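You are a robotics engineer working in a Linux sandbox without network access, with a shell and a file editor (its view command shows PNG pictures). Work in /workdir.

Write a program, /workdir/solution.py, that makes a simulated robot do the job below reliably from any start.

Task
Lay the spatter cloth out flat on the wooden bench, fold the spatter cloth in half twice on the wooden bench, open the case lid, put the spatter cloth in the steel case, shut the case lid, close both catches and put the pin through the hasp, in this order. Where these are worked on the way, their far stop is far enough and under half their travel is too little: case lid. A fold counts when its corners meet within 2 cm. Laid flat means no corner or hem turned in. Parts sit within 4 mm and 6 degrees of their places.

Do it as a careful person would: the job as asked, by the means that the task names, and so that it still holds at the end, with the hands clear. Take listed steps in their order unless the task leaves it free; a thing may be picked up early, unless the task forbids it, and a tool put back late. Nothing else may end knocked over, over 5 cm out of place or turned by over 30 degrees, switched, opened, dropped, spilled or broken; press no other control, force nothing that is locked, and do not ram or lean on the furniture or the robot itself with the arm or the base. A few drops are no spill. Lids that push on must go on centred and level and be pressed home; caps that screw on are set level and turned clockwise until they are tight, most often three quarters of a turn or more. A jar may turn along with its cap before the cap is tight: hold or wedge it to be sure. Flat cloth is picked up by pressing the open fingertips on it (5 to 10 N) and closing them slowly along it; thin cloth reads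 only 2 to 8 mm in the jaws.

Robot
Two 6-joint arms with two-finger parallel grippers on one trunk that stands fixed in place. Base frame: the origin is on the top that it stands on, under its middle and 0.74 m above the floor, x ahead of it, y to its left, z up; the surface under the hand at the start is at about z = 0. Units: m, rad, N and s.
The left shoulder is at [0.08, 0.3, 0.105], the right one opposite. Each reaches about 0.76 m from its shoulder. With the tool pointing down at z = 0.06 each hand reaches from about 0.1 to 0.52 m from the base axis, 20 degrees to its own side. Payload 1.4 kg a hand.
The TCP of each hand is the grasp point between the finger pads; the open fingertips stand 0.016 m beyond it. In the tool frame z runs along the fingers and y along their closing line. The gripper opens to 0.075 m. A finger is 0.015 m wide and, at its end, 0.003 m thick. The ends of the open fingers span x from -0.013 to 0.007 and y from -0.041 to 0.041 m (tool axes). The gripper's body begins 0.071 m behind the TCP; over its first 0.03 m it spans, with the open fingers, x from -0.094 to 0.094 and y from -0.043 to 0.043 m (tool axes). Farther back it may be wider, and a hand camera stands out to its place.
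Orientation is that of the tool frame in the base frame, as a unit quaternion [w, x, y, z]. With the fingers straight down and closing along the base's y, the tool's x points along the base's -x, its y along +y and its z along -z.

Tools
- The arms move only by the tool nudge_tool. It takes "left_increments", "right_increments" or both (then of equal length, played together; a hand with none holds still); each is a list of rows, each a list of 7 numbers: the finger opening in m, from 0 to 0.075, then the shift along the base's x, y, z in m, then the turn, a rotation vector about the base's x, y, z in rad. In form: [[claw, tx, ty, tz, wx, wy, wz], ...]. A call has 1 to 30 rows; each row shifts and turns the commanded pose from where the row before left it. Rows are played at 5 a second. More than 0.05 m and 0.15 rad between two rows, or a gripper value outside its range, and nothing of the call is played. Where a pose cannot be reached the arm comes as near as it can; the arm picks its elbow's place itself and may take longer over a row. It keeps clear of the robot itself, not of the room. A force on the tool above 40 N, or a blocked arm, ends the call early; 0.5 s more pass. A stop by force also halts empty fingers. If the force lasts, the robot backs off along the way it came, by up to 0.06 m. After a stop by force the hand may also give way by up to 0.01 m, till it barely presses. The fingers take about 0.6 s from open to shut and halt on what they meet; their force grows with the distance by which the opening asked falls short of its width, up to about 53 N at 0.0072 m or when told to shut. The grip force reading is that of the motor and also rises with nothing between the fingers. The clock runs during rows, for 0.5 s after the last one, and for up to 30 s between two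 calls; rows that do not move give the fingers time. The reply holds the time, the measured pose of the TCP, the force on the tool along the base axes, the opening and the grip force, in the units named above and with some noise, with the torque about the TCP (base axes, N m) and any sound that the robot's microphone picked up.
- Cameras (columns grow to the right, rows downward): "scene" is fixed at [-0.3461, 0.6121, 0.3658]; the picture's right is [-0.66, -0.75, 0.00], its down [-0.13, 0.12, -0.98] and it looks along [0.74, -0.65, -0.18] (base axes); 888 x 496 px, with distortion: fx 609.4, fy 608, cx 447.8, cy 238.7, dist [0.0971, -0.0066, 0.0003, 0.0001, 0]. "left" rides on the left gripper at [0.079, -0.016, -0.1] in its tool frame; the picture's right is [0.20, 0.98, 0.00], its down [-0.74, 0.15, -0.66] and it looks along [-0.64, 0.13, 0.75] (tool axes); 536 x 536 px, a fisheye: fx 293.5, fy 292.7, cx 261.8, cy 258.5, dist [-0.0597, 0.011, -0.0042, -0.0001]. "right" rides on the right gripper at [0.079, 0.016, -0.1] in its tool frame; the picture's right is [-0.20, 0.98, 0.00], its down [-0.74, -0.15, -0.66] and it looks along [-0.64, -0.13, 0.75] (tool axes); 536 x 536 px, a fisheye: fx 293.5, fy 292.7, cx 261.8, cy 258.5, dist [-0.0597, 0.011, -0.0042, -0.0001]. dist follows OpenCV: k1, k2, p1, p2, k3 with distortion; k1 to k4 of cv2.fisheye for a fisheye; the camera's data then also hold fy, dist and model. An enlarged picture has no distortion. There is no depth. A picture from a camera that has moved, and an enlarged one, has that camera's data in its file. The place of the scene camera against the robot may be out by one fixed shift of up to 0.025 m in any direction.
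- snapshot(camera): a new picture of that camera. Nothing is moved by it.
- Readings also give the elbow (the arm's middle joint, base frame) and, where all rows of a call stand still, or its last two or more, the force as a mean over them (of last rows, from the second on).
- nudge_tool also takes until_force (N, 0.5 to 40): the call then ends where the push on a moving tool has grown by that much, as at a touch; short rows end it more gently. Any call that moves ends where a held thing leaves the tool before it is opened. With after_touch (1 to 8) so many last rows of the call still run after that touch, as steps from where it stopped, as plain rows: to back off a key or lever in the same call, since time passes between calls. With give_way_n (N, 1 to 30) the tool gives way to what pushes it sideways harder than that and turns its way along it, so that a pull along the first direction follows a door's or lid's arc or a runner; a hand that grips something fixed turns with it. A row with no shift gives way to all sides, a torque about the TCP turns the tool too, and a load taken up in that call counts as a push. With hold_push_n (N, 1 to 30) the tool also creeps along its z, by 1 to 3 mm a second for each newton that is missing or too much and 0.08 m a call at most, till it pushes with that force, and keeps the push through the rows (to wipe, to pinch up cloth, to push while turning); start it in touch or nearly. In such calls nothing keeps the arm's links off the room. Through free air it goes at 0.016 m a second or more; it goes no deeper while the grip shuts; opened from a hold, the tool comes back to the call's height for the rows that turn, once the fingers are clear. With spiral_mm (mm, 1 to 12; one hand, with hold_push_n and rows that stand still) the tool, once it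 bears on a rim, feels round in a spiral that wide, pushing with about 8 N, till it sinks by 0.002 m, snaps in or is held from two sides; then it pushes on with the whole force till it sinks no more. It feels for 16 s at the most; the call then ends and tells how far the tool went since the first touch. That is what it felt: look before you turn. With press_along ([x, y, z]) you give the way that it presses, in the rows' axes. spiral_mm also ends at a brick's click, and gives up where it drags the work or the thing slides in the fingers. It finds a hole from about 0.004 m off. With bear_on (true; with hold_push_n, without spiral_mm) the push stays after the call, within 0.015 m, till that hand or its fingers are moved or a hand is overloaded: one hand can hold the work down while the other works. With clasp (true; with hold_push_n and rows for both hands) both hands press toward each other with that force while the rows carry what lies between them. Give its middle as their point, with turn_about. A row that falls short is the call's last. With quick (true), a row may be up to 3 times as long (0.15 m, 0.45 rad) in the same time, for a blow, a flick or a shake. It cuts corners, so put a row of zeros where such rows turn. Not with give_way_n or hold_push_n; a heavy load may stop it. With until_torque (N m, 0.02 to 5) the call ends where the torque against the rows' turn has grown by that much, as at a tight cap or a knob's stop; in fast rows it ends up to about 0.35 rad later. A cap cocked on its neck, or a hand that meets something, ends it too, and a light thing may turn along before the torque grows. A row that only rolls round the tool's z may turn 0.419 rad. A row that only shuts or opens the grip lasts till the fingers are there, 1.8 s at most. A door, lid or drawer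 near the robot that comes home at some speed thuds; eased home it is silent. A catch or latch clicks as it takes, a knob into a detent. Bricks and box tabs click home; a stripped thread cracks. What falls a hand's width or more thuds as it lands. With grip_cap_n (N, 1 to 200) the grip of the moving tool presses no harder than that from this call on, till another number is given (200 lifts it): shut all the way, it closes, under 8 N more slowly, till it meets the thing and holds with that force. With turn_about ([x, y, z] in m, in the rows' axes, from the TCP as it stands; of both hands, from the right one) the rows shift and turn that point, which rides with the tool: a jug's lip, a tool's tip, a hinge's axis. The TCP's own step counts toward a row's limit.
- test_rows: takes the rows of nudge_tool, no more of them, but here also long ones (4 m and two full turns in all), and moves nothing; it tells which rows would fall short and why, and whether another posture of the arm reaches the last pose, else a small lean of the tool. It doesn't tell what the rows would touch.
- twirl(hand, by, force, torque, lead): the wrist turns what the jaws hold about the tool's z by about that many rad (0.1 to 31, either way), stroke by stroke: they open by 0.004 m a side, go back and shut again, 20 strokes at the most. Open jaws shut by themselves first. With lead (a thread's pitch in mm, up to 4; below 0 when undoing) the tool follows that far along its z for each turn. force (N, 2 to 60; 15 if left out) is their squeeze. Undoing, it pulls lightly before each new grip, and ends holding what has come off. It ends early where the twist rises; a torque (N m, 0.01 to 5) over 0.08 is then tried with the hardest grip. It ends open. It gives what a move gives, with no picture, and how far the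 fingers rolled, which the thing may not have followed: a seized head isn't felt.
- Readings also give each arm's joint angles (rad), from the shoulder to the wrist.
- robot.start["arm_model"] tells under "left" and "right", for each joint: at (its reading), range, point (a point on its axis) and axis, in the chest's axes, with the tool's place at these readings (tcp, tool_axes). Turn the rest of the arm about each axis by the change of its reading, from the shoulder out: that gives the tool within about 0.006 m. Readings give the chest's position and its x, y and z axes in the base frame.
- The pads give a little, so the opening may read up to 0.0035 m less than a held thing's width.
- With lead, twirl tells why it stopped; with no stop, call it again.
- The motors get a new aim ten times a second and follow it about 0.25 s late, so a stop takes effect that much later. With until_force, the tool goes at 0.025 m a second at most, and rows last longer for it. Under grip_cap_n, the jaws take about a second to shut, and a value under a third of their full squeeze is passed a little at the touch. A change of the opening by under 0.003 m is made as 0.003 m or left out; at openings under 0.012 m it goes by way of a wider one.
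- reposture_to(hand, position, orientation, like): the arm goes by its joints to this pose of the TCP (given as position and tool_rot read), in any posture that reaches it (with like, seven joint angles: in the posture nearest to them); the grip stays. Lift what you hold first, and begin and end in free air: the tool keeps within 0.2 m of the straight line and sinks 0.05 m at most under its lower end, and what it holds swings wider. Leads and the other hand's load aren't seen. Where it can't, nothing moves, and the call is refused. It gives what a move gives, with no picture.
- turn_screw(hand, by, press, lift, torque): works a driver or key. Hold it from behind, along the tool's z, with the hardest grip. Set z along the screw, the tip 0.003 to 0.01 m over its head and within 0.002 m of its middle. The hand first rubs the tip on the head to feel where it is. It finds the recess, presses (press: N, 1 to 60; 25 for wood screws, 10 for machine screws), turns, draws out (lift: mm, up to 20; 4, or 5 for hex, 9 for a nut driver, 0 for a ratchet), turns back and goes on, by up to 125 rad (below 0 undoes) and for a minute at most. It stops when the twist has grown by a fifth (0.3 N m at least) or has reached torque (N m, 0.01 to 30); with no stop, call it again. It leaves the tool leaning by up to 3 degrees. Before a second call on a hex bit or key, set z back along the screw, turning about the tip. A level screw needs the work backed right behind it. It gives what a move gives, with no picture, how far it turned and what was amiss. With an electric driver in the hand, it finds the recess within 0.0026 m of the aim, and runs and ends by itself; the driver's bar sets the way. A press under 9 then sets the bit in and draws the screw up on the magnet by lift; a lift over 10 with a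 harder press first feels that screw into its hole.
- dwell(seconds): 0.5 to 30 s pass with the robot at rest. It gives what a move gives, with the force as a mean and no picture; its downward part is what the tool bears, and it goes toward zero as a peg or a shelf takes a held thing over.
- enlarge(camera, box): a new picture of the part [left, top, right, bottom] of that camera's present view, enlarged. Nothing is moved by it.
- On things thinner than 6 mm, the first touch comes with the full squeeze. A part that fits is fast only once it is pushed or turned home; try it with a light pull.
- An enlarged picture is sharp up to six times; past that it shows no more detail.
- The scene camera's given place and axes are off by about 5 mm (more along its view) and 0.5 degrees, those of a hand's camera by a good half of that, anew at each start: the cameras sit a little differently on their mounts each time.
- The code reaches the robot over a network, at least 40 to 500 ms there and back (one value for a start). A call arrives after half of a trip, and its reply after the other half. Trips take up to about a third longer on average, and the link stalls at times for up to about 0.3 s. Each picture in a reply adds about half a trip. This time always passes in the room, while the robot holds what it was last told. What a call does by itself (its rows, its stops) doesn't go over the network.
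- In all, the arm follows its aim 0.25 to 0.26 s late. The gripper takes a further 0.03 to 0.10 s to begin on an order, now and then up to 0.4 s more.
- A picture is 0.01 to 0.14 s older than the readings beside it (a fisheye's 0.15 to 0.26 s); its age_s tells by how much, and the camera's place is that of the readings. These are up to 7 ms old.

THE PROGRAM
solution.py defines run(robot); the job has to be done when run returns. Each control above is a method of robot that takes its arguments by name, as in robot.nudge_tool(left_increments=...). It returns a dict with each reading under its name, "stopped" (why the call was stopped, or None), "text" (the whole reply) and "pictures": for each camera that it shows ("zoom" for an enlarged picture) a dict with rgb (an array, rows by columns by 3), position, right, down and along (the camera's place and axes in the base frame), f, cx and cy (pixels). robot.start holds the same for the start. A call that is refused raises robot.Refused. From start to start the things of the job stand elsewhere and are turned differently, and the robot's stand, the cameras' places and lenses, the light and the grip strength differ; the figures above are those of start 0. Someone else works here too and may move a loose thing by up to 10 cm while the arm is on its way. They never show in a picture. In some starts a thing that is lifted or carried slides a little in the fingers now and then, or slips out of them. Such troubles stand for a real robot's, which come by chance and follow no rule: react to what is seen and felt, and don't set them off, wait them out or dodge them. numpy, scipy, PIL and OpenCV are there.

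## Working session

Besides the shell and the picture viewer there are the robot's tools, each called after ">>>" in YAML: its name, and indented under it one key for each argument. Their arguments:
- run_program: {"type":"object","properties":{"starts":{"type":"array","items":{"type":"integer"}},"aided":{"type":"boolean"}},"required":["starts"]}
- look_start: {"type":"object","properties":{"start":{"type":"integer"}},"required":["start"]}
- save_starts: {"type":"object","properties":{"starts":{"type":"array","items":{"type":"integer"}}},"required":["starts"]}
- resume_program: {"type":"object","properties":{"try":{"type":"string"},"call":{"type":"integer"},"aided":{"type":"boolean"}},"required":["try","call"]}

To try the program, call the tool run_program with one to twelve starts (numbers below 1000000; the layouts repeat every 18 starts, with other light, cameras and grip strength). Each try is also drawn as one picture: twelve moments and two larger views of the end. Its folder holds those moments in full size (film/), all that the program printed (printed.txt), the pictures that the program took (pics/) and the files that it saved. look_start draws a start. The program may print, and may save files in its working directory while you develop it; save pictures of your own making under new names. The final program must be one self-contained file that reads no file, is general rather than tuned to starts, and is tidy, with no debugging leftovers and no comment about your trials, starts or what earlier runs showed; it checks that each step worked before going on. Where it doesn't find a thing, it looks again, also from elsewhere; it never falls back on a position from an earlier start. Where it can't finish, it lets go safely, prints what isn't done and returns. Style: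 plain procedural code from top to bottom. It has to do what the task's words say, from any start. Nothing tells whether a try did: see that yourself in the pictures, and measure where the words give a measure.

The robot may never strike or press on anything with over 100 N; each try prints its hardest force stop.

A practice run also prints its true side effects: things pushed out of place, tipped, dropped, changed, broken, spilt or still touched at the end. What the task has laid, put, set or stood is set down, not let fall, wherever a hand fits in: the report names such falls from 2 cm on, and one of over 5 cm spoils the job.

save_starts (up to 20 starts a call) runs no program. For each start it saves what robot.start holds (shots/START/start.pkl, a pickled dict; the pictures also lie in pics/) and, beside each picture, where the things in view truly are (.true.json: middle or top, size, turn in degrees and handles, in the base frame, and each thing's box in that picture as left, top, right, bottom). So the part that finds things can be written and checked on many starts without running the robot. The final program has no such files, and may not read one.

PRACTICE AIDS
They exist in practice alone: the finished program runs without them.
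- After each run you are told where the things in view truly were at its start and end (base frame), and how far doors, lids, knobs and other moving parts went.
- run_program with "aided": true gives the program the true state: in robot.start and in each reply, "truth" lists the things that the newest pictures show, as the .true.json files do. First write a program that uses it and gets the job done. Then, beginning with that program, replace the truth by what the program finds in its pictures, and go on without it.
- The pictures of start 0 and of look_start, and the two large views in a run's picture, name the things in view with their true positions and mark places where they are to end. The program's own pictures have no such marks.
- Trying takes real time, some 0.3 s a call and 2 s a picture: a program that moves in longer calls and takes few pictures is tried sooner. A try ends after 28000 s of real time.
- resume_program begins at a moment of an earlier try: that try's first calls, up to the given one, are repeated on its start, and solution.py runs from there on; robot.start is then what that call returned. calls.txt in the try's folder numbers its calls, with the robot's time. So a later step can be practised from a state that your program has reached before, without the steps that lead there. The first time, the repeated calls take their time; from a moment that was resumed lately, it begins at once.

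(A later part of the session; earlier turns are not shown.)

>>> run_program:
  starts: [6,10,108,0,115,7,109,16,4,116,120,117]
  aided: true

```text
start 6: the program ran to its end; ended at 781 s after 457 calls; force stops 0; side effects: none; picture: runs/046_start6/film.png
truly, at the start (base frame, m): spatter cloth middle [0.368, -0.192, 0.018], its own corners [[0.412, -0.129, 0.001], [0.441, -0.28, 0.001], [0.406, -0.24, 0.039], [0.276, -0.101, 0.001]], 29% lying open; wooden bench top [0.345, 0.2, 0.0], turned 90.0 degrees; case lid middle [0.42, 0.088, 0.054], turned to -0.0 degrees (shut 0.0, open 102.0); steel case top [0.42, 0.095, 0.004], turned 0.0 degrees; locking pin middle [0.229, 0.214, 0.008], turned 146.0 degrees; clamp nut middle [0.395, 0.332, 0.022], turned -90.0 degrees; bracket rib middle [0.485, 0.34, 0.041], turned -90.0 degrees; clamp nut middle [0.32, 0.332, 0.022], turned -90.0 degrees; clamp strap middle [0.425, 0.39, 0.025], turned -90.0 degrees; heel pin middle [0.31, 0.39, 0.025], turned -90.0 degrees; stop pin middle [0.25, 0.334, 0.035], turned -90.0 degrees; clamp strap middle [0.425, 0.446, 0.025], turned -90.0 degrees; stop pin middle [0.25, 0.39, 0.035], turned -90.0 degrees; heel pin middle [0.31, 0.446, 0.025], turned -90.0 degrees; tee weld sample middle [0.345, -0.465, 0.022], turned -90.0 degrees; stop pin middle [0.25, 0.446, 0.035], turned -90.0 degrees
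truly, at the end (base frame, m): spatter cloth middle [0.23, -0.234, 0.002], its own corners [[0.36, -0.079, 0.001], [0.206, -0.092, 0.005], [0.207, -0.384, 0.003], [0.357, -0.384, 0.009]], 76% lying open; wooden bench top [0.345, 0.2, 0.0], turned 90.0 degrees; case lid middle [0.42, 0.088, 0.054], turned to -0.0 degrees (shut 0.0, open 102.0); locking pin middle [0.229, 0.214, 0.008], turned 146.0 degrees; stop pin middle [0.25, 0.334, 0.035], turned -90.0 degrees; stop pin middle [0.25, 0.39, 0.035], turned -90.0 degrees; clamp nut middle [0.32, 0.332, 0.022], turned -90.0 degrees; heel pin middle [0.31, 0.39, 0.025], turned -90.0 degrees; stop pin middle [0.25, 0.446, 0.035], turned -90.0 degrees; clamp nut middle [0.395, 0.332, 0.022], turned -90.0 degrees; heel pin middle [0.31, 0.446, 0.025], turned -90.0 degrees; clamp strap middle [0.425, 0.39, 0.025], turned -90.0 degrees; butt weld sample middle [0.26, -0.439, 0.018], turned -90.0 degrees; clamp strap middle [0.425, 0.446, 0.025], turned -90.0 degrees; bracket rib middle [0.485, 0.34, 0.041], turned -90.0 degrees; near case catch middle [0.35, -0.053, 0.03], turned to 50.0 degrees (shut 0.0, open 50.0)
truly, parts that move: case lid turns from 0 (shut) to 102 (open) degrees: -0 at the start, -0 to -0 on the way, -0 at the end; near case catch turns from 0 (shut) to 50 (open) degrees: 50 at the start, 50 to 50 on the way, 50 at the end; far case catch turns from 0 (shut) to 50 (open) degrees: 50 at the start, 50 to 50 on the way, 50 at the end
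 > LIMIT and not getattr(D, 'over', 0): D.over = 1; raise RuntimeError('time')
                                                                           ^^^^^^^^^^^^^^^^^^^^^^^^^^
RuntimeError: time

start 10: the program ran to its end; ended at 650 s after 379 calls; force stops 0; side effects: spatter cloth is still touched; picture: runs/046_start10/film.png
truly, at the start (base frame, m): spatter cloth middle [0.332, -0.211, 0.019], its own corners [[0.383, -0.148, 0.001], [0.397, -0.301, 0.001], [0.374, -0.216, 0.053], [0.266, -0.121, 0.001]], 27% lying open; wooden bench top [0.345, 0.2, 0.0], turned 90.0 degrees; case lid middle [0.42, 0.088, 0.054], turned to -0.0 degrees (shut 0.0, open 102.0); steel case top [0.42, 0.095, 0.004], turned 0.0 degrees; clamp nut middle [0.395, 0.332, 0.022], turned -90.0 degrees; bracket rib middle [0.485, 0.34, 0.041], turned -90.0 degrees; clamp nut middle [0.32, 0.332, 0.022], turned -90.0 degrees; clamp strap middle [0.425, 0.39, 0.025], turned -90.0 degrees; heel pin middle [0.31, 0.39, 0.025], turned -90.0 degrees; stop pin middle [0.25, 0.334, 0.035], turned -90.0 degrees; clamp strap middle [0.425, 0.446, 0.025], turned -90.0 degrees; stop pin middle [0.25, 0.39, 0.035], turned -90.0 degrees; heel pin middle [0.31, 0.446, 0.025], turned -90.0 degrees; tee weld sample middle [0.345, -0.465, 0.022], turned -90.0 degrees; butt weld sample middle [0.26, -0.439, 0.018], turned -90.0 degrees; stop pin middle [0.25, 0.446, 0.035], turned -90.0 degrees
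truly, at the end (base frame, m): spatter cloth middle [0.17, -0.262, 0.013], its own corners [[0.096, -0.316, 0.002], [0.283, -0.263, 0.039], [0.123, -0.092, 0.012], [0.096, -0.342, 0.006]], 29% lying open; wooden bench top [0.345, 0.2, 0.0], turned 90.0 degrees; case lid middle [0.42, 0.088, 0.054], turned to -0.0 degrees (shut 0.0, open 102.0); locking pin middle [0.121, 0.057, 0.008], turned 117.0 degrees; stop pin middle [0.25, 0.334, 0.035], turned -90.0 degrees; stop pin middle [0.25, 0.39, 0.035], turned -90.0 degrees; clamp nut middle [0.32, 0.332, 0.022], turned -90.0 degrees; heel pin middle [0.31, 0.39, 0.025], turned -90.0 degrees; stop pin middle [0.25, 0.446, 0.035], turned -90.0 degrees; heel pin middle [0.31, 0.446, 0.025], turned -90.0 degrees; clamp nut middle [0.395, 0.332, 0.022], turned -90.0 degrees; clamp strap middle [0.425, 0.39, 0.025], turned -90.0 degrees; near case catch middle [0.35, -0.053, 0.03], turned to 50.0 degrees (shut 0.0, open 50.0); clamp strap middle [0.425, 0.446, 0.025], turned -90.0 degrees; butt weld sample middle [0.26, -0.439, 0.018], turned -90.0 degrees; bracket rib middle [0.485, 0.34, 0.041], turned -90.0 degrees
truly, parts that move: case lid turns from 0 (shut) to 102 (open) degrees: -0 at the start, -0 to -0 on the way, -0 at the end; near case catch turns from 0 (shut) to 50 (open) degrees: 50 at the start, 50 to 50 on the way, 50 at the end; far case catch turns from 0 (shut) to 50 (open) degrees: 50 at the start, 50 to 50 on the way, 50 at the end
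1.5 * distance, 8000, (1.2, 1.7) if from_side else (0, 1))
  File "solution.py", line 543, in viewpoints
    raise Failed("there is no view of a place")
<run_path>.Failed: there is no view of a place

start 108: the program ran to its end; ended at 781 s after 436 calls; force stops 0; side effects: spatter cloth is still touched; picture: runs/046_start108/film.png
truly, at the start (base frame, m): spatter cloth middle [0.361, -0.178, 0.016], its own corners [[0.397, -0.097, 0.001], [0.461, -0.24, 0.001], [0.394, -0.152, 0.048], [0.254, -0.112, 0.001]], 30% lying open; wooden bench top [0.295, 0.2, 0.0], turned 90.0 degrees; case lid middle [0.37, 0.088, 0.054], turned to -0.0 degrees (shut 0.0, open 102.0); steel case top [0.37, 0.095, 0.004], turned 0.0 degrees; locking pin middle [0.114, 0.11, 0.008], turned 70.0 degrees; bracket rib middle [0.435, 0.34, 0.041], turned -90.0 degrees; clamp nut middle [0.345, 0.332, 0.022], turned -90.0 degrees; clamp strap middle [0.375, 0.39, 0.025], turned -90.0 degrees; clamp nut middle [0.27, 0.332, 0.022], turned -90.0 degrees; clamp strap middle [0.375, 0.446, 0.025], turned -90.0 degrees; box leaflet middle [0.589, -0.31, 0.133], turned -90.0 degrees; heel pin middle [0.26, 0.39, 0.025], turned -90.0 degrees; stop pin middle [0.2, 0.334, 0.035], turned -90.0 degrees; heel pin middle [0.26, 0.446, 0.025], turned -90.0 degrees; tee weld sample middle [0.295, -0.465, 0.022], turned -90.0 degrees; steel case middle [0.356, 0.083, 0.025], turned 0.0 degrees
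truly, at the end (base frame, m): spatter cloth middle [0.303, -0.253, 0.003], its own corners [[0.159, -0.097, 0.001], [0.169, -0.314, 0.004], [0.446, -0.352, 0.002], [0.448, -0.144, 0.015]], 83% lying open; wooden bench top [0.295, 0.2, 0.0], turned 90.0 degrees; case lid middle [0.37, 0.088, 0.054], turned to -0.0 degrees (shut 0.0, open 102.0); locking pin middle [0.114, 0.11, 0.008], turned 70.0 degrees; butt weld sample middle [0.21, -0.439, 0.018], turned -90.0 degrees; tee weld sample middle [0.295, -0.465, 0.022], turned -90.0 degrees; stop pin middle [0.2, 0.334, 0.035], turned -90.0 degrees; clamp nut middle [0.27, 0.332, 0.022], turned -90.0 degrees; clamp nut middle [0.345, 0.332, 0.022], turned -90.0 degrees; bracket rib middle [0.435, 0.34, 0.041], turned -90.0 degrees; near case catch middle [0.3, -0.053, 0.03], turned to 50.0 degrees (shut 0.0, open 50.0); steel case middle [0.356, 0.083, 0.025], turned 0.0 degrees; far case catch middle [0.44, -0.053, 0.03], turned to 50.0 degrees (shut 0.0, open 50.0); box leaflet middle [0.589, -0.31, 0.133], turned -90.0 degrees
truly, parts that move: case lid turns from 0 (shut) to 102 (open) degrees: -0 at the start, -0 to -0 on the way, -0 at the end; near case catch turns from 0 (shut) to 50 (open) degrees: 50 at the start, 50 to 50 on the way, 50 at the end; far case catch turns from 0 (shut) to 50 (open) degrees: 50 at the start, 50 to 50 on the way, 50 at the end
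 > LIMIT and not getattr(D, 'over', 0): D.over = 1; raise RuntimeError('time')
                                                                           ^^^^^^^^^^^^^^^^^^^^^^^^^^
RuntimeError: time

start 0: the program ran to its end; ended at 663 s after 357 calls; force stops 0; side effects: none; picture: runs/046_start0/film.png
truly, at the start (base frame, m): spatter cloth middle [0.361, -0.178, 0.016], its own corners [[0.397, -0.097, 0.001], [0.461, -0.24, 0.001], [0.394, -0.152, 0.048], [0.254, -0.112, 0.001]], 30% lying open; wooden bench top [0.295, 0.2, 0.0], turned 90.0 degrees; case lid middle [0.37, 0.088, 0.054], turned to -0.0 degrees (shut 0.0, open 102.0); steel case top [0.37, 0.095, 0.004], turned 0.0 degrees; locking pin middle [0.114, 0.11, 0.008], turned 70.0 degrees; bracket rib middle [0.435, 0.34, 0.041], turned -90.0 degrees; clamp nut middle [0.345, 0.332, 0.022], turned -90.0 degrees; clamp strap middle [0.375, 0.39, 0.025], turned -90.0 degrees; clamp nut middle [0.27, 0.332, 0.022], turned -90.0 degrees; clamp strap middle [0.375, 0.446, 0.025], turned -90.0 degrees; box leaflet middle [0.589, -0.31, 0.133], turned -90.0 degrees; heel pin middle [0.26, 0.39, 0.025], turned -90.0 degrees; stop pin middle [0.2, 0.334, 0.035], turned -90.0 degrees; heel pin middle [0.26, 0.446, 0.025], turned -90.0 degrees; tee weld sample middle [0.295, -0.465, 0.022], turned -90.0 degrees; steel case middle [0.356, 0.083, 0.025], turned 0.0 degrees
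truly, at the end (base frame, m): spatter cloth middle [0.354, 0.094, 0.011], its own corners [[0.422, 0.159, 0.005], [0.419, 0.143, 0.005], [0.422, 0.18, 0.006], [0.429, 0.163, 0.007]], 26% lying open; wooden bench top [0.295, 0.2, 0.0], turned 90.0 degrees; case lid middle [0.37, 0.239, 0.168], turned to 102.0 degrees (shut 0.0, open 102.0); steel case top [0.37, 0.095, 0.004], turned 0.0 degrees; locking pin middle [0.114, 0.11, 0.008], turned 70.0 degrees; stop pin middle [0.2, 0.446, 0.035], turned -90.0 degrees; stop pin middle [0.2, 0.39, 0.035], turned -90.0 degrees; heel pin middle [0.26, 0.446, 0.025], turned -90.0 degrees; heel pin middle [0.26, 0.39, 0.025], turned -90.0 degrees; stop pin middle [0.2, 0.334, 0.035], turned -90.0 degrees; clamp nut middle [0.27, 0.332, 0.022], turned -90.0 degrees; near case catch middle [0.3, -0.053, 0.03], turned to 50.0 degrees (shut 0.0, open 50.0); steel case middle [0.356, 0.084, 0.025], turned 0.0 degrees; clamp nut middle [0.345, 0.332, 0.022], turned -90.0 degrees; clamp strap middle [0.375, 0.446, 0.025], turned -90.0 degrees; clamp strap middle [0.375, 0.39, 0.025], turned -90.0 degrees
truly, parts that move: case lid turns from 0 (shut) to 102 (open) degrees: -0 at the start, -0 to 102 on the way, 102 at the end; near case catch turns from 0 (shut) to 50 (open) degrees: 50 at the start, 50 to 50 on the way, 50 at the end; far case catch turns from 0 (shut) to 50 (open) degrees: 50 at the start, 50 to 50 on the way, 50 at the end

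start 115: the program ran to its end; ended at 782 s after 478 calls; force stops 0; side effects: none; picture: runs/046_start115/film.png
truly, at the start (base frame, m): spatter cloth middle [0.381, -0.283, 0.021], its own corners [[0.446, -0.232, 0.002], [0.417, -0.383, 0.001], [0.398, -0.347, 0.066], [0.313, -0.163, 0.004]], 28% lying open; wooden bench top [0.345, 0.15, 0.0], turned 90.0 degrees; case lid middle [0.42, 0.038, 0.054], turned to -0.0 degrees (shut 0.0, open 102.0); steel case top [0.42, 0.045, 0.004], turned 0.0 degrees; locking pin middle [0.248, 0.154, 0.008], turned 152.0 degrees; clamp nut middle [0.395, 0.282, 0.022], turned -90.0 degrees; clamp strap middle [0.425, 0.34, 0.025], turned -90.0 degrees; bracket rib middle [0.485, 0.29, 0.041], turned -90.0 degrees; clamp nut middle [0.32, 0.282, 0.022], turned -90.0 degrees; heel pin middle [0.31, 0.34, 0.025], turned -90.0 degrees; clamp strap middle [0.425, 0.396, 0.025], turned -90.0 degrees; heel pin middle [0.31, 0.396, 0.025], turned -90.0 degrees; stop pin middle [0.25, 0.284, 0.035], turned -90.0 degrees; stop pin middle [0.25, 0.34, 0.035], turned -90.0 degrees; stop pin middle [0.25, 0.396, 0.035], turned -90.0 degrees; near case catch middle [0.35, -0.103, 0.03], turned to 50.0 degrees (shut 0.0, open 50.0)
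truly, at the end (base frame, m): spatter cloth middle [0.229, -0.275, 0.011], its own corners [[0.255, -0.171, 0.028], [0.308, -0.445, 0.001], [0.302, -0.238, 0.002], [0.156, -0.113, 0.008]], 40% lying open; case lid middle [0.42, 0.038, 0.054], turned to -0.0 degrees (shut 0.0, open 102.0); locking pin middle [0.248, 0.154, 0.008], turned 152.0 degrees; stop pin middle [0.25, 0.34, 0.035], turned -90.0 degrees; stop pin middle [0.25, 0.284, 0.035], turned -90.0 degrees; heel pin middle [0.31, 0.34, 0.025], turned -90.0 degrees; stop pin middle [0.25, 0.396, 0.035], turned -90.0 degrees; clamp nut middle [0.32, 0.282, 0.022], turned -90.0 degrees; heel pin middle [0.31, 0.396, 0.025], turned -90.0 degrees; clamp nut middle [0.395, 0.282, 0.022], turned -90.0 degrees; clamp strap middle [0.425, 0.34, 0.025], turned -90.0 degrees; near case catch middle [0.35, -0.103, 0.03], turned to 50.0 degrees (shut 0.0, open 50.0); clamp strap middle [0.425, 0.396, 0.025], turned -90.0 degrees; butt weld sample middle [0.26, -0.489, 0.018], turned -90.0 degrees; bracket rib middle [0.485, 0.29, 0.041], turned -90.0 degrees; tee weld sample middle [0.345, -0.515, 0.022], turned -90.0 degrees
truly, parts that move: case lid turns from 0 (shut) to 102 (open) degrees: -0 at the start, -0 to -0 on the way, -0 at the end; near case catch turns from 0 (shut) to 50 (open) degrees: 50 at the start, 50 to 50 on the way, 50 at the end; far case catch turns from 0 (shut) to 50 (open) degrees: 50 at the start, 50 to 50 on the way, 50 at the end
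 > LIMIT and not getattr(D, 'over', 0): D.over = 1; raise RuntimeError('time')
                                                                           ^^^^^^^^^^^^^^^^^^^^^^^^^^
RuntimeError: time

start 7: the program ran to its end; ended at 240 s after 130 calls; force stops 0; side effects: spatter cloth is still touched; picture: runs/046_start7/film.png
truly, at the start (base frame, m): spatter cloth middle [0.381, -0.283, 0.021], its own corners [[0.446, -0.232, 0.002], [0.417, -0.383, 0.001], [0.398, -0.347, 0.066], [0.313, -0.163, 0.004]], 28% lying open; wooden bench top [0.345, 0.15, 0.0], turned 90.0 degrees; case lid middle [0.42, 0.038, 0.054], turned to -0.0 degrees (shut 0.0, open 102.0); steel case top [0.42, 0.045, 0.004], turned 0.0 degrees; locking pin middle [0.248, 0.154, 0.008], turned 152.0 degrees; clamp nut middle [0.395, 0.282, 0.022], turned -90.0 degrees; clamp strap middle [0.425, 0.34, 0.025], turned -90.0 degrees; bracket rib middle [0.485, 0.29, 0.041], turned -90.0 degrees; clamp nut middle [0.32, 0.282, 0.022], turned -90.0 degrees; heel pin middle [0.31, 0.34, 0.025], turned -90.0 degrees; clamp strap middle [0.425, 0.396, 0.025], turned -90.0 degrees; heel pin middle [0.31, 0.396, 0.025], turned -90.0 degrees; stop pin middle [0.25, 0.284, 0.035], turned -90.0 degrees; stop pin middle [0.25, 0.34, 0.035], turned -90.0 degrees; stop pin middle [0.25, 0.396, 0.035], turned -90.0 degrees; near case catch middle [0.35, -0.103, 0.03], turned to 50.0 degrees (shut 0.0, open 50.0)
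truly, at the end (base frame, m): spatter cloth middle [0.278, 0.164, 0.057], its own corners [[0.256, 0.27, 0.179], [0.305, 0.117, 0.001], [0.269, -0.04, 0.006], [0.22, 0.226, 0.001]], 25% lying open; wooden bench top [0.345, 0.15, 0.0], turned 90.0 degrees; case lid middle [0.42, 0.038, 0.054], turned to -0.0 degrees (shut 0.0, open 102.0); locking pin middle [0.138, 0.213, 0.008], turned -28.0 degrees; stop pin middle [0.25, 0.34, 0.035], turned -90.0 degrees; stop pin middle [0.25, 0.284, 0.035], turned -90.0 degrees; stop pin middle [0.25, 0.396, 0.035], turned -90.0 degrees; heel pin middle [0.31, 0.34, 0.025], turned -90.0 degrees; clamp nut middle [0.32, 0.282, 0.022], turned -90.0 degrees; clamp nut middle [0.395, 0.282, 0.022], turned -90.0 degrees; clamp strap middle [0.425, 0.34, 0.025], turned -90.0 degrees; clamp strap middle [0.425, 0.396, 0.025], turned -90.0 degrees; near case catch middle [0.35, -0.103, 0.03], turned to 50.0 degrees (shut 0.0, open 50.0); butt weld sample middle [0.26, -0.489, 0.018], turned -90.0 degrees; bracket rib middle [0.485, 0.29, 0.041], turned -90.0 degrees; tee weld sample middle [0.345, -0.515, 0.022], turned -90.0 degrees
truly, parts that move: case lid turns from 0 (shut) to 102 (open) degrees: -0 at the start, -0 to -0 on the way, -0 at the end; near case catch turns from 0 (shut) to 50 (open) degrees: 50 at the start, 50 to 50 on the way, 50 at the end; far case catch turns from 0 (shut) to 50 (open) degrees: 50 at the start, 50 to 50 on the way, 50 at the end
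, mask = survey(lane_middle())
                  ~~~~~~^^^^^^^^^^^^^^^
  File "solution.py", line 986, in survey
    raise Failed("the cloth was not found")
<run_path>.Failed: the cloth was not found

start 109: the program ran to its end; ended at 781 s after 411 calls; force stops 0; side effects: bc lid is still touched; picture: runs/046_start109/film.png
truly, at the start (base frame, m): spatter cloth middle [0.239, -0.253, 0.018], its own corners [[0.292, -0.187, 0.001], [0.304, -0.342, 0.001], [0.251, -0.241, 0.054], [0.171, -0.159, 0.001]], 29% lying open; wooden bench top [0.245, 0.2, 0.0], turned 90.0 degrees; case lid middle [0.32, 0.088, 0.054], turned to -0.0 degrees (shut 0.0, open 102.0); steel case top [0.32, 0.095, 0.004], turned 0.0 degrees; locking pin middle [0.138, 0.087, 0.008], turned -28.0 degrees; bracket rib middle [0.385, 0.34, 0.041], turned -90.0 degrees; box leaflet middle [0.539, -0.31, 0.133], turned -90.0 degrees; clamp nut middle [0.295, 0.332, 0.022], turned -90.0 degrees; clamp strap middle [0.325, 0.39, 0.025], turned -90.0 degrees; clamp strap middle [0.325, 0.446, 0.025], turned -90.0 degrees; clamp nut middle [0.22, 0.332, 0.022], turned -90.0 degrees; heel pin middle [0.21, 0.39, 0.025], turned -90.0 degrees; steel case middle [0.306, 0.083, 0.025], turned 0.0 degrees; tee weld sample middle [0.245, -0.465, 0.022], turned -90.0 degrees; heel pin middle [0.21, 0.446, 0.025], turned -90.0 degrees; far case catch middle [0.39, -0.053, 0.03], turned to 50.0 degrees (shut 0.0, open 50.0)
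truly, at the end (base frame, m): spatter cloth middle [0.302, -0.256, 0.004], its own corners [[0.375, -0.183, 0.004], [0.374, -0.185, 0.008], [0.381, -0.194, 0.001], [0.371, -0.189, 0.002]], 28% lying open; wooden bench top [0.245, 0.2, 0.0], turned 90.0 degrees; case lid middle [0.32, 0.207, 0.172], turned to 86.4 degrees (shut 0.0, open 102.0); steel case top [0.32, 0.095, 0.004], turned 0.0 degrees; locking pin middle [0.138, 0.087, 0.008], turned -28.0 degrees; bracket rib middle [0.385, 0.34, 0.041], turned -90.0 degrees; tee weld sample middle [0.245, -0.465, 0.022], turned -90.0 degrees; clamp nut middle [0.295, 0.332, 0.022], turned -90.0 degrees; butt weld sample middle [0.16, -0.439, 0.018], turned -90.0 degrees; clamp nut middle [0.22, 0.332, 0.022], turned -90.0 degrees; clamp strap middle [0.325, 0.39, 0.025], turned -90.0 degrees; steel case middle [0.306, 0.084, 0.025], turned 0.0 degrees; lap weld sample middle [0.16, -0.502, 0.018], turned -90.0 degrees; corner weld sample middle [0.245, -0.545, 0.022], turned -90.0 degrees; heel pin middle [0.21, 0.39, 0.025], turned -90.0 degrees; stop pin middle [0.15, 0.334, 0.035], turned -90.0 degrees
truly, parts that move: case lid turns from 0 (shut) to 102 (open) degrees: -0 at the start, -0 to 86.4 on the way, 86.4 at the end; far case catch turns from 0 (shut) to 50 (open) degrees: 50 at the start, 50 to 50 on the way, 50 at the end; near case catch turns from 0 (shut) to 50 (open) degrees: 50 at the start, 50 to 50 on the way, 50 at the end
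 > LIMIT and not getattr(D, 'over', 0): D.over = 1; raise RuntimeError('time')
                                                                           ^^^^^^^^^^^^^^^^^^^^^^^^^^
RuntimeError: time

start 16: the program ran to its end; ended at 676 s after 389 calls; force stops 0; side effects: none; picture: runs/046_start16/film.png
truly, at the start (base frame, m): spatter cloth middle [0.264, -0.169, 0.017], its own corners [[0.328, -0.117, 0.001], [0.316, -0.266, 0.001], [0.319, -0.186, 0.047], [0.198, -0.063, 0.001]], 28% lying open; wooden bench top [0.245, 0.25, 0.0], turned 90.0 degrees; case lid middle [0.32, 0.138, 0.054], turned to -0.0 degrees (shut 0.0, open 102.0); steel case top [0.32, 0.145, 0.004], turned 0.0 degrees; locking pin middle [0.174, 0.155, 0.008], turned -119.0 degrees; bracket rib middle [0.385, 0.39, 0.041], turned -90.0 degrees; box leaflet middle [0.539, -0.26, 0.133], turned -90.0 degrees; clamp nut middle [0.295, 0.382, 0.022], turned -90.0 degrees; clamp strap middle [0.325, 0.44, 0.025], turned -90.0 degrees; steel case middle [0.306, 0.133, 0.025], turned 0.0 degrees; clamp nut middle [0.22, 0.382, 0.022], turned -90.0 degrees; tee weld sample middle [0.245, -0.415, 0.022], turned -90.0 degrees; clamp strap middle [0.325, 0.496, 0.025], turned -90.0 degrees; heel pin middle [0.21, 0.44, 0.025], turned -90.0 degrees; corner weld sample middle [0.245, -0.495, 0.022], turned -90.0 degrees; stop pin middle [0.15, 0.384, 0.035], turned -90.0 degrees
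truly, at the end (base frame, m): spatter cloth middle [0.306, 0.153, 0.01], its own corners [[0.37, 0.233, 0.007], [0.363, 0.22, 0.005], [0.366, 0.243, 0.007], [0.373, 0.224, 0.007]], 27% lying open; wooden bench top [0.245, 0.25, 0.0], turned 90.0 degrees; case lid middle [0.32, 0.289, 0.168], turned to 102.0 degrees (shut 0.0, open 102.0); steel case top [0.32, 0.145, 0.004], turned 0.0 degrees; locking pin middle [0.174, 0.155, 0.008], turned -119.0 degrees; stop pin middle [0.15, 0.44, 0.035], turned -90.0 degrees; heel pin middle [0.21, 0.44, 0.025], turned -90.0 degrees; steel case middle [0.306, 0.134, 0.025], turned 0.0 degrees; stop pin middle [0.15, 0.384, 0.035], turned -90.0 degrees; stop pin middle [0.15, 0.496, 0.035], turned -90.0 degrees; heel pin middle [0.21, 0.496, 0.025], turned -90.0 degrees; clamp nut middle [0.22, 0.382, 0.022], turned -90.0 degrees; near case catch middle [0.25, -0.003, 0.03], turned to 50.0 degrees (shut 0.0, open 50.0); clamp nut middle [0.295, 0.382, 0.022], turned -90.0 degrees; far case catch middle [0.39, -0.003, 0.03], turned to 50.0 degrees (shut 0.0, open 50.0); clamp strap middle [0.325, 0.44, 0.025], turned -90.0 degrees
truly, parts that move: case lid turns from 0 (shut) to 102 (open) degrees: -0 at the start, -0 to 102 on the way, 102 at the end; near case catch turns from 0 (shut) to 50 (open) degrees: 50 at the start, 50 to 50 on the way, 50 at the end; far case catch turns from 0 (shut) to 50 (open) degrees: 50 at the start, 50 to 50 on the way, 50 at the end

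start 4: the program ran to its end; ended at 458 s after 271 calls; force stops 0; side effects: none; picture: runs/046_start4/film.png
truly, at the start (base frame, m): spatter cloth middle [0.399, -0.202, 0.018], its own corners [[0.433, -0.127, 0.005], [0.494, -0.268, 0.001], [0.456, -0.222, 0.032], [0.278, -0.161, 0.001]], 29% lying open; wooden bench top [0.345, 0.2, 0.0], turned 90.0 degrees; case lid middle [0.42, 0.088, 0.054], turned to -0.0 degrees (shut 0.0, open 102.0); locking pin middle [0.189, 0.137, 0.008], turned 63.0 degrees; clamp nut middle [0.395, 0.332, 0.022], turned -90.0 degrees; bracket rib middle [0.485, 0.34, 0.041], turned -90.0 degrees; clamp nut middle [0.32, 0.332, 0.022], turned -90.0 degrees; clamp strap middle [0.425, 0.39, 0.025], turned -90.0 degrees; heel pin middle [0.31, 0.39, 0.025], turned -90.0 degrees; stop pin middle [0.25, 0.334, 0.035], turned -90.0 degrees; clamp strap middle [0.425, 0.446, 0.025], turned -90.0 degrees; stop pin middle [0.25, 0.39, 0.035], turned -90.0 degrees; heel pin middle [0.31, 0.446, 0.025], turned -90.0 degrees; tee weld sample middle [0.345, -0.465, 0.022], turned -90.0 degrees; butt weld sample middle [0.26, -0.439, 0.018], turned -90.0 degrees; stop pin middle [0.25, 0.446, 0.035], turned -90.0 degrees
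truly, at the end (base frame, m): spatter cloth middle [0.409, 0.097, 0.012], its own corners [[0.48, 0.164, 0.014], [0.453, 0.153, 0.005], [0.48, 0.177, 0.022], [0.482, 0.164, 0.018]], 25% lying open; wooden bench top [0.345, 0.2, 0.0], turned 90.0 degrees; case lid middle [0.42, 0.239, 0.168], turned to 102.0 degrees (shut 0.0, open 102.0); steel case top [0.42, 0.095, 0.004], turned 0.0 degrees; locking pin middle [0.189, 0.137, 0.008], turned 63.0 degrees; stop pin middle [0.25, 0.39, 0.035], turned -90.0 degrees; stop pin middle [0.25, 0.334, 0.035], turned -90.0 degrees; steel case middle [0.406, 0.084, 0.025], turned 0.0 degrees; heel pin middle [0.31, 0.39, 0.025], turned -90.0 degrees; near case catch middle [0.35, -0.053, 0.03], turned to 50.0 degrees (shut 0.0, open 50.0); heel pin middle [0.31, 0.446, 0.025], turned -90.0 degrees; clamp nut middle [0.32, 0.332, 0.022], turned -90.0 degrees; far case catch middle [0.49, -0.053, 0.03], turned to 50.0 degrees (shut 0.0, open 50.0); clamp nut middle [0.395, 0.332, 0.022], turned -90.0 degrees; clamp strap middle [0.425, 0.39, 0.025], turned -90.0 degrees; clamp strap middle [0.425, 0.446, 0.025], turned -90.0 degrees
truly, parts that move: case lid turns from 0 (shut) to 102 (open) degrees: -0 at the start, -0 to 102 on the way, 102 at the end; near case catch turns from 0 (shut) to 50 (open) degrees: 50 at the start, 50 to 50 on the way, 50 at the end; far case catch turns from 0 (shut) to 50 (open) degrees: 50 at the start, 50 to 50 on the way, 50 at the end

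start 116: the program ran to its end; ended at 782 s after 472 calls; force stops 0; side effects: none; picture: runs/046_start116/film.png
truly, at the start (base frame, m): spatter cloth middle [0.272, -0.174, 0.015], its own corners [[0.309, -0.096, 0.001], [0.373, -0.231, 0.002], [0.261, -0.129, 0.036], [0.171, -0.112, 0.001]], 30% lying open; wooden bench top [0.245, 0.25, 0.0], turned 90.0 degrees; case lid middle [0.32, 0.138, 0.054], turned to -0.0 degrees (shut 0.0, open 102.0); steel case top [0.32, 0.145, 0.004], turned 0.0 degrees; locking pin middle [0.156, 0.009, 0.008], turned -34.0 degrees; bracket rib middle [0.385, 0.39, 0.041], turned -90.0 degrees; box leaflet middle [0.539, -0.26, 0.133], turned -90.0 degrees; clamp nut middle [0.295, 0.382, 0.022], turned -90.0 degrees; clamp strap middle [0.325, 0.44, 0.025], turned -90.0 degrees; steel case middle [0.306, 0.133, 0.025], turned 0.0 degrees; clamp nut middle [0.22, 0.382, 0.022], turned -90.0 degrees; tee weld sample middle [0.245, -0.415, 0.022], turned -90.0 degrees; clamp strap middle [0.325, 0.496, 0.025], turned -90.0 degrees; heel pin middle [0.21, 0.44, 0.025], turned -90.0 degrees; corner weld sample middle [0.245, -0.495, 0.022], turned -90.0 degrees; heel pin middle [0.21, 0.496, 0.025], turned -90.0 degrees
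truly, at the end (base frame, m): spatter cloth middle [0.244, -0.177, 0.002], its own corners [[0.397, -0.036, 0.001], [0.165, -0.02, 0.006], [0.172, -0.324, 0.002], [0.372, -0.339, 0.007]], 85% lying open; case lid middle [0.32, 0.138, 0.054], turned to -0.0 degrees (shut 0.0, open 102.0); steel case top [0.32, 0.145, 0.004], turned 0.0 degrees; locking pin middle [0.156, 0.009, 0.008], turned -34.0 degrees; clamp nut middle [0.295, 0.382, 0.022], turned -90.0 degrees; clamp nut middle [0.22, 0.382, 0.022], turned -90.0 degrees; bracket rib middle [0.385, 0.39, 0.041], turned -90.0 degrees; clamp strap middle [0.325, 0.44, 0.025], turned -90.0 degrees; near case catch middle [0.25, -0.003, 0.03], turned to 50.0 degrees (shut 0.0, open 50.0); butt weld sample middle [0.16, -0.389, 0.018], turned -90.0 degrees; clamp strap middle [0.325, 0.496, 0.025], turned -90.0 degrees; steel case middle [0.306, 0.133, 0.025], turned 0.0 degrees; tee weld sample middle [0.245, -0.415, 0.022], turned -90.0 degrees; far case catch middle [0.39, -0.003, 0.03], turned to 50.0 degrees (shut 0.0, open 50.0); lap weld sample middle [0.16, -0.452, 0.018], turned -90.0 degrees; box leaflet middle [0.539, -0.26, 0.133], turned -90.0 degrees
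truly, parts that move: case lid turns from 0 (shut) to 102 (open) degrees: -0 at the start, -0 to -0 on the way, -0 at the end; near case catch turns from 0 (shut) to 50 (open) degrees: 50 at the start, 50 to 50 on the way, 50 at the end; far case catch turns from 0 (shut) to 50 (open) degrees: 50 at the start, 50 to 50 on the way, 50 at the end
 > LIMIT and not getattr(D, 'over', 0): D.over = 1; raise RuntimeError('time')
                                                                           ^^^^^^^^^^^^^^^^^^^^^^^^^^
RuntimeError: time

start 120: the program ran to its end; ended at 465 s after 277 calls; force stops 0; side effects: none; picture: runs/046_start120/film.png
truly, at the start (base frame, m): spatter cloth middle [0.366, -0.316, 0.015], its own corners [[0.4, -0.227, 0.001], [0.465, -0.373, 0.002], [0.353, -0.283, 0.035], [0.268, -0.251, 0.001]], 31% lying open; wooden bench top [0.345, 0.15, 0.0], turned 90.0 degrees; case lid middle [0.42, 0.038, 0.054], turned to -0.0 degrees (shut 0.0, open 102.0); steel case top [0.42, 0.045, 0.004], turned 0.0 degrees; locking pin middle [0.244, 0.079, 0.008], turned 52.0 degrees; clamp nut middle [0.395, 0.282, 0.022], turned -90.0 degrees; clamp strap middle [0.425, 0.34, 0.025], turned -90.0 degrees; bracket rib middle [0.485, 0.29, 0.041], turned -90.0 degrees; clamp nut middle [0.32, 0.282, 0.022], turned -90.0 degrees; heel pin middle [0.31, 0.34, 0.025], turned -90.0 degrees; clamp strap middle [0.425, 0.396, 0.025], turned -90.0 degrees; heel pin middle [0.31, 0.396, 0.025], turned -90.0 degrees; stop pin middle [0.25, 0.284, 0.035], turned -90.0 degrees; stop pin middle [0.25, 0.34, 0.035], turned -90.0 degrees; stop pin middle [0.25, 0.396, 0.035], turned -90.0 degrees; near case catch middle [0.35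, -0.103, 0.03], turned to 50.0 degrees (shut 0.0, open 50.0)
truly, at the end (base frame, m): spatter cloth middle [0.41, 0.045, 0.011], its own corners [[0.484, 0.108, 0.005], [0.46, 0.089, 0.005], [0.484, 0.122, 0.005], [0.486, 0.109, 0.007]], 26% lying open; wooden bench top [0.345, 0.15, 0.0], turned 90.0 degrees; case lid middle [0.42, 0.189, 0.168], turned to 102.0 degrees (shut 0.0, open 102.0); steel case top [0.42, 0.045, 0.004], turned 0.0 degrees; locking pin middle [0.244, 0.079, 0.008], turned 52.0 degrees; stop pin middle [0.25, 0.396, 0.035], turned -90.0 degrees; stop pin middle [0.25, 0.34, 0.035], turned -90.0 degrees; heel pin middle [0.31, 0.396, 0.025], turned -90.0 degrees; stop pin middle [0.25, 0.284, 0.035], turned -90.0 degrees; heel pin middle [0.31, 0.34, 0.025], turned -90.0 degrees; clamp nut middle [0.32, 0.282, 0.022], turned -90.0 degrees; near case catch middle [0.35, -0.103, 0.03], turned to 50.0 degrees (shut 0.0, open 50.0); steel case middle [0.406, 0.034, 0.025], turned 0.0 degrees; clamp nut middle [0.395, 0.282, 0.022], turned -90.0 degrees; clamp strap middle [0.425, 0.396, 0.025], turned -90.0 degrees; clamp strap middle [0.425, 0.34, 0.025], turned -90.0 degrees
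truly, parts that move: case lid turns from 0 (shut) to 102 (open) degrees: -0 at the start, -0 to 102 on the way, 102 at the end; near case catch turns from 0 (shut) to 50 (open) degrees: 50 at the start, 50 to 50 on the way, 50 at the end; far case catch turns from 0 (shut) to 50 (open) degrees: 50 at the start, 50 to 50 on the way, 50 at the end

start 117: the program ran to its end; ended at 782 s after 472 calls; force stops 0; side effects: none; picture: runs/046_start117/film.png
truly, at the start (base frame, m): spatter cloth middle [0.333, -0.223, 0.017], its own corners [[0.349, -0.159, 0.001], [0.426, -0.289, 0.001], [0.328, -0.169, 0.022], [0.223, -0.171, 0.001]], 27% lying open; wooden bench top [0.295, 0.2, 0.0], turned 90.0 degrees; case lid middle [0.37, 0.088, 0.054], turned to -0.0 degrees (shut 0.0, open 102.0); steel case top [0.37, 0.095, 0.004], turned 0.0 degrees; locking pin middle [0.316, -0.084, 0.008], turned -116.0 degrees; bracket rib middle [0.435, 0.34, 0.041], turned -90.0 degrees; clamp nut middle [0.345, 0.332, 0.022], turned -90.0 degrees; clamp strap middle [0.375, 0.39, 0.025], turned -90.0 degrees; clamp nut middle [0.27, 0.332, 0.022], turned -90.0 degrees; clamp strap middle [0.375, 0.446, 0.025], turned -90.0 degrees; heel pin middle [0.26, 0.39, 0.025], turned -90.0 degrees; box leaflet middle [0.589, -0.31, 0.133], turned -90.0 degrees; heel pin middle [0.26, 0.446, 0.025], turned -90.0 degrees; tee weld sample middle [0.295, -0.465, 0.022], turned -90.0 degrees; steel case middle [0.356, 0.083, 0.025], turned 0.0 degrees; butt weld sample middle [0.21, -0.439, 0.018], turned -90.0 degrees
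truly, at the end (base frame, m): spatter cloth middle [0.353, 0.092, 0.011], its own corners [[0.411, 0.136, 0.006], [0.434, 0.157, 0.018], [0.435, 0.152, 0.023], [0.407, 0.133, 0.035]], 26% lying open; wooden bench top [0.295, 0.2, 0.0], turned 90.0 degrees; case lid middle [0.37, 0.239, 0.168], turned to 102.0 degrees (shut 0.0, open 102.0); steel case top [0.37, 0.095, 0.004], turned 0.0 degrees; locking pin middle [0.182, 0.072, 0.008], turned 0.0 degrees; steel case middle [0.356, 0.084, 0.025], turned 0.0 degrees; stop pin middle [0.2, 0.39, 0.035], turned -90.0 degrees; near case catch middle [0.3, -0.051, 0.032], turned to 45.9 degrees (shut 0.0, open 50.0); heel pin middle [0.26, 0.39, 0.025], turned -90.0 degrees; stop pin middle [0.2, 0.334, 0.035], turned -90.0 degrees; clamp nut middle [0.27, 0.332, 0.022], turned -90.0 degrees; clamp nut middle [0.345, 0.332, 0.022], turned -90.0 degrees; clamp strap middle [0.375, 0.39, 0.025], turned -90.0 degrees; clamp strap middle [0.375, 0.446, 0.025], turned -90.0 degrees; far case catch middle [0.44, -0.053, 0.03], turned to 50.0 degrees (shut 0.0, open 50.0); bracket rib middle [0.435, 0.34, 0.041], turned -90.0 degrees
truly, parts that move: case lid turns from 0 (shut) to 102 (open) degrees: -0 at the start, -0 to 102 on the way, 102 at the end; near case catch turns from 0 (shut) to 50 (open) degrees: 50 at the start, 44.1 to 50 on the way, 45.9 at the end; far case catch turns from 0 (shut) to 50 (open) degrees: 50 at the start, 50 to 50 on the way, 50 at the end
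 > LIMIT and not getattr(D, 'over', 0): D.over = 1; raise RuntimeError('time')
                                                                           ^^^^^^^^^^^^^^^^^^^^^^^^^^
RuntimeError: time
```

```bash
cd /workdir; cat > /tmp/t4.py <<'E'
import re,sys
run=sys.argv[1]
for s in sys.argv[2:]:
    out='== '+s
    for l in open(f'/workdir/runs/{run}_start{s}/log.txt'):
        m=re.match(r'\[(\d+) t=(\d+) w=\d+\] (\S+) ?(.*)',l)
        if not m:
            if 'Failed:' in l: out+=' <'+l.split('Failed:')[1].strip()[:22]+'>'
            continue
        t,k,r=m[2],m[3],m[4].split()
        if k=='STATE' and r[0] in('flat','unfold'): out+=f' ({t}:{r[1]})'
        elif k=='STATE' and r[0] in('stowed','packet'): out+=f' {t}:{r[0]} {max(eval(" ".join(r[r.index("mm")+1:])) or [0]):.0f}'
        elif k=='drag': out+='d'
        elif k=='turn': out+='t'
        elif k in('LAY','SWAP'): out+=f' {k}{r[0][0]}{r[1][0]}'
        elif k=='MISS1': out+=f' {r[0][0]}[{float(r[1]):.0f},{float(r[2]):.0f},{1000*float(r[3]):.1f}]'
        elif k=='MISS2': out+=f' M2[{float(r[0]):.0f},{float(r[1]):.0f}]'
        elif k=='closed': out+=f' cl{1000*float(r[0]):.1f}'
        elif k=='JUDGE': out+=f'\n    {t} {r[0]} {r[1][0]} {float(r[2]):.0f};'
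        elif k in('UNFOLD','KIND'): out+=' '+k+''.join(r)
    print(out)
E
python3 /tmp/t4.py 046 6 10 108 0 115 7 109 16 4 116 120 117
```

```text
== 6 KIND['strip'] (20:0.29)td LAYTT (196:1) l[4,268,2.6] r[-4,256,2.6] l[2,201,2.6] r[3,196,2.6]
    274 strip T 6;
    274 strip T 6;
    274 strip T 6; UNFOLD <the top layer was not > (335:0.48) (412:0.73)ddd LAYTF (656:0.74)dd
== 10 KIND['tent'] (22:0.27)td LAYTT (192:0.99) l[1,264,2.2] r[-8,254,2.2] l[0,212,2.2] r[-0,195,2.2]
    270 strip T 7; cl4.1 M2[1,157]d <the ridge was off the >
    375 strip F 7;
    375 strip F 7; UNFOLD (423:0.27)tdddd <there is no view of a > <there is no view of a >
== 108 KIND['tent'] (26:0.3)td LAYTT (209:1) l[0,264,2.3] r[-4,268,2.6] l[4,187,2.3] r[-2,196,2.6]
    287 strip F 31;
    287 strip F 31;
    287 strip F 31; UNFOLD (365:0.84)d LAYTT (476:0.84)t (509:0.62)ddddd
== 0 KIND['pinch'] (28:0.3)td LAYTT (222:0.98) l[-16,273,1.4] r[1,262,2.2] <the ridge was not pinc> (298:0.95) l[-11,284,1.9] r[2,261,2.7] <the ridge was not pinc> (376:0.99) l[1,258,2.2] r[-5,256,2.2] l[4,199,2.2] r[3,196,2.2]
    464 strip T 7; cl3.5 M2[2,168]
    547 packet T 18; 607:packet 18 cl3.5 662:stowed 37
== 115 KIND['pinch'] (24:0.28)td LAYTT (181:0.99) l[0,256,2.3] r[-10,257,2.3] <the ridge was not pinc> (240:0.97) l[1,256,2.3] r[-5,258,2.3] l[9,170,2.3] r[6,195,2.3] <the ridge was off the > (304:0.59) LAYTT (373:1) l[-1,256,2.3] r[-4,253,2.3] l[3,202,2.3] r[3,192,2.3]
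    446 strip T 10; cl3.0 M2[-9,196]d <the ridge was off the >
    552 strip F 34;
    552 strip F 34; UNFOLD (597:0.34)tddd
== 7 KIND[] (30:0.28)ttd LAYTT <the cloth was not foun>
== 109 KIND[] (27:0.29)tdd LAYTT (280:0.99) l[-5,263,2.3] r[22,304,0.0] <the ridge was not pinc> (352:0.97) l[-5,258,2.3] r[26,303,0.0] <the ridge was not pinc> (428:0.96) l[-5,260,2.3] r[23,304,0.0] <the ridge was not pinc> (502:0.96) l[-5,260,2.3] r[33,304,0.0] <the ridge was not pinc> (576:0.99) l[-2,261,2.3] r[-4,265,2.3] l[-3,204,2.3] r[-3,196,2.3]
    663 strip T 20; cl4.3 M2[4,166]
    740 packet T 13;
== 16 KIND[] (24:0.28)ttddd LAYTF (348:0.97) l[-4,265,2.6] r[36,303,0.1] <the ridge was not pinc> (410:0.98) l[-3,268,2.7] r[3,266,2.5] l[-2,207,2.7] r[6,192,2.5]
    487 strip T 8; cl3.7 M2[4,166]
    570 packet T 12; 620:packet 12 cl4.4 675:stowed 23
== 4 KIND[] (20:0.29)td LAYTT (194:1) l[1,261,2.3] r[-11,254,2.3] l[3,184,2.3] r[-1,195,2.3]
    266 strip T 8; cl4.4 M2[1,160]
    342 packet T 12; 398:packet 12 cl3.4 457:stowed 40
== 116 KIND[] (22:0.3)tdd LAYTT (244:0.97)d SWAPFF (319:1) l[1,268,2.3] r[-4,263,2.3] l[0,209,2.3] r[-7,197,2.1]
    392 strip T 8; cl3.4 M2[-18,169]d <the ridge was off the >
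    501 strip F 3;
    501 strip F 3; UNFOLD (589:0.83)dd LAYTT
== 120 KIND[] (22:0.31)td LAYTT (179:0.99) l[-1,268,2.2] r[-1,250,2.2] l[3,214,2.2] r[4,185,2.2]
    251 strip T 8; cl3.9 M2[4,159]
    320 packet T 14; 381:packet 14 cl2.8 <not all layers were he> 412:packet 14 cl3.4 465:stowed 41
== 117 KIND[] (62:0.27)td LAYTT (223:0.79)ddd SWAPTF (459:0.56) LAYTT (524:1) l[-2,256,2.6] r[-7,260,2.2] l[2,188,2.6] r[5,202,2.2]
    601 strip T 28; cl3.3 M2[3,189]
    687 packet T 47; 740:packet 47 cl3.0
```

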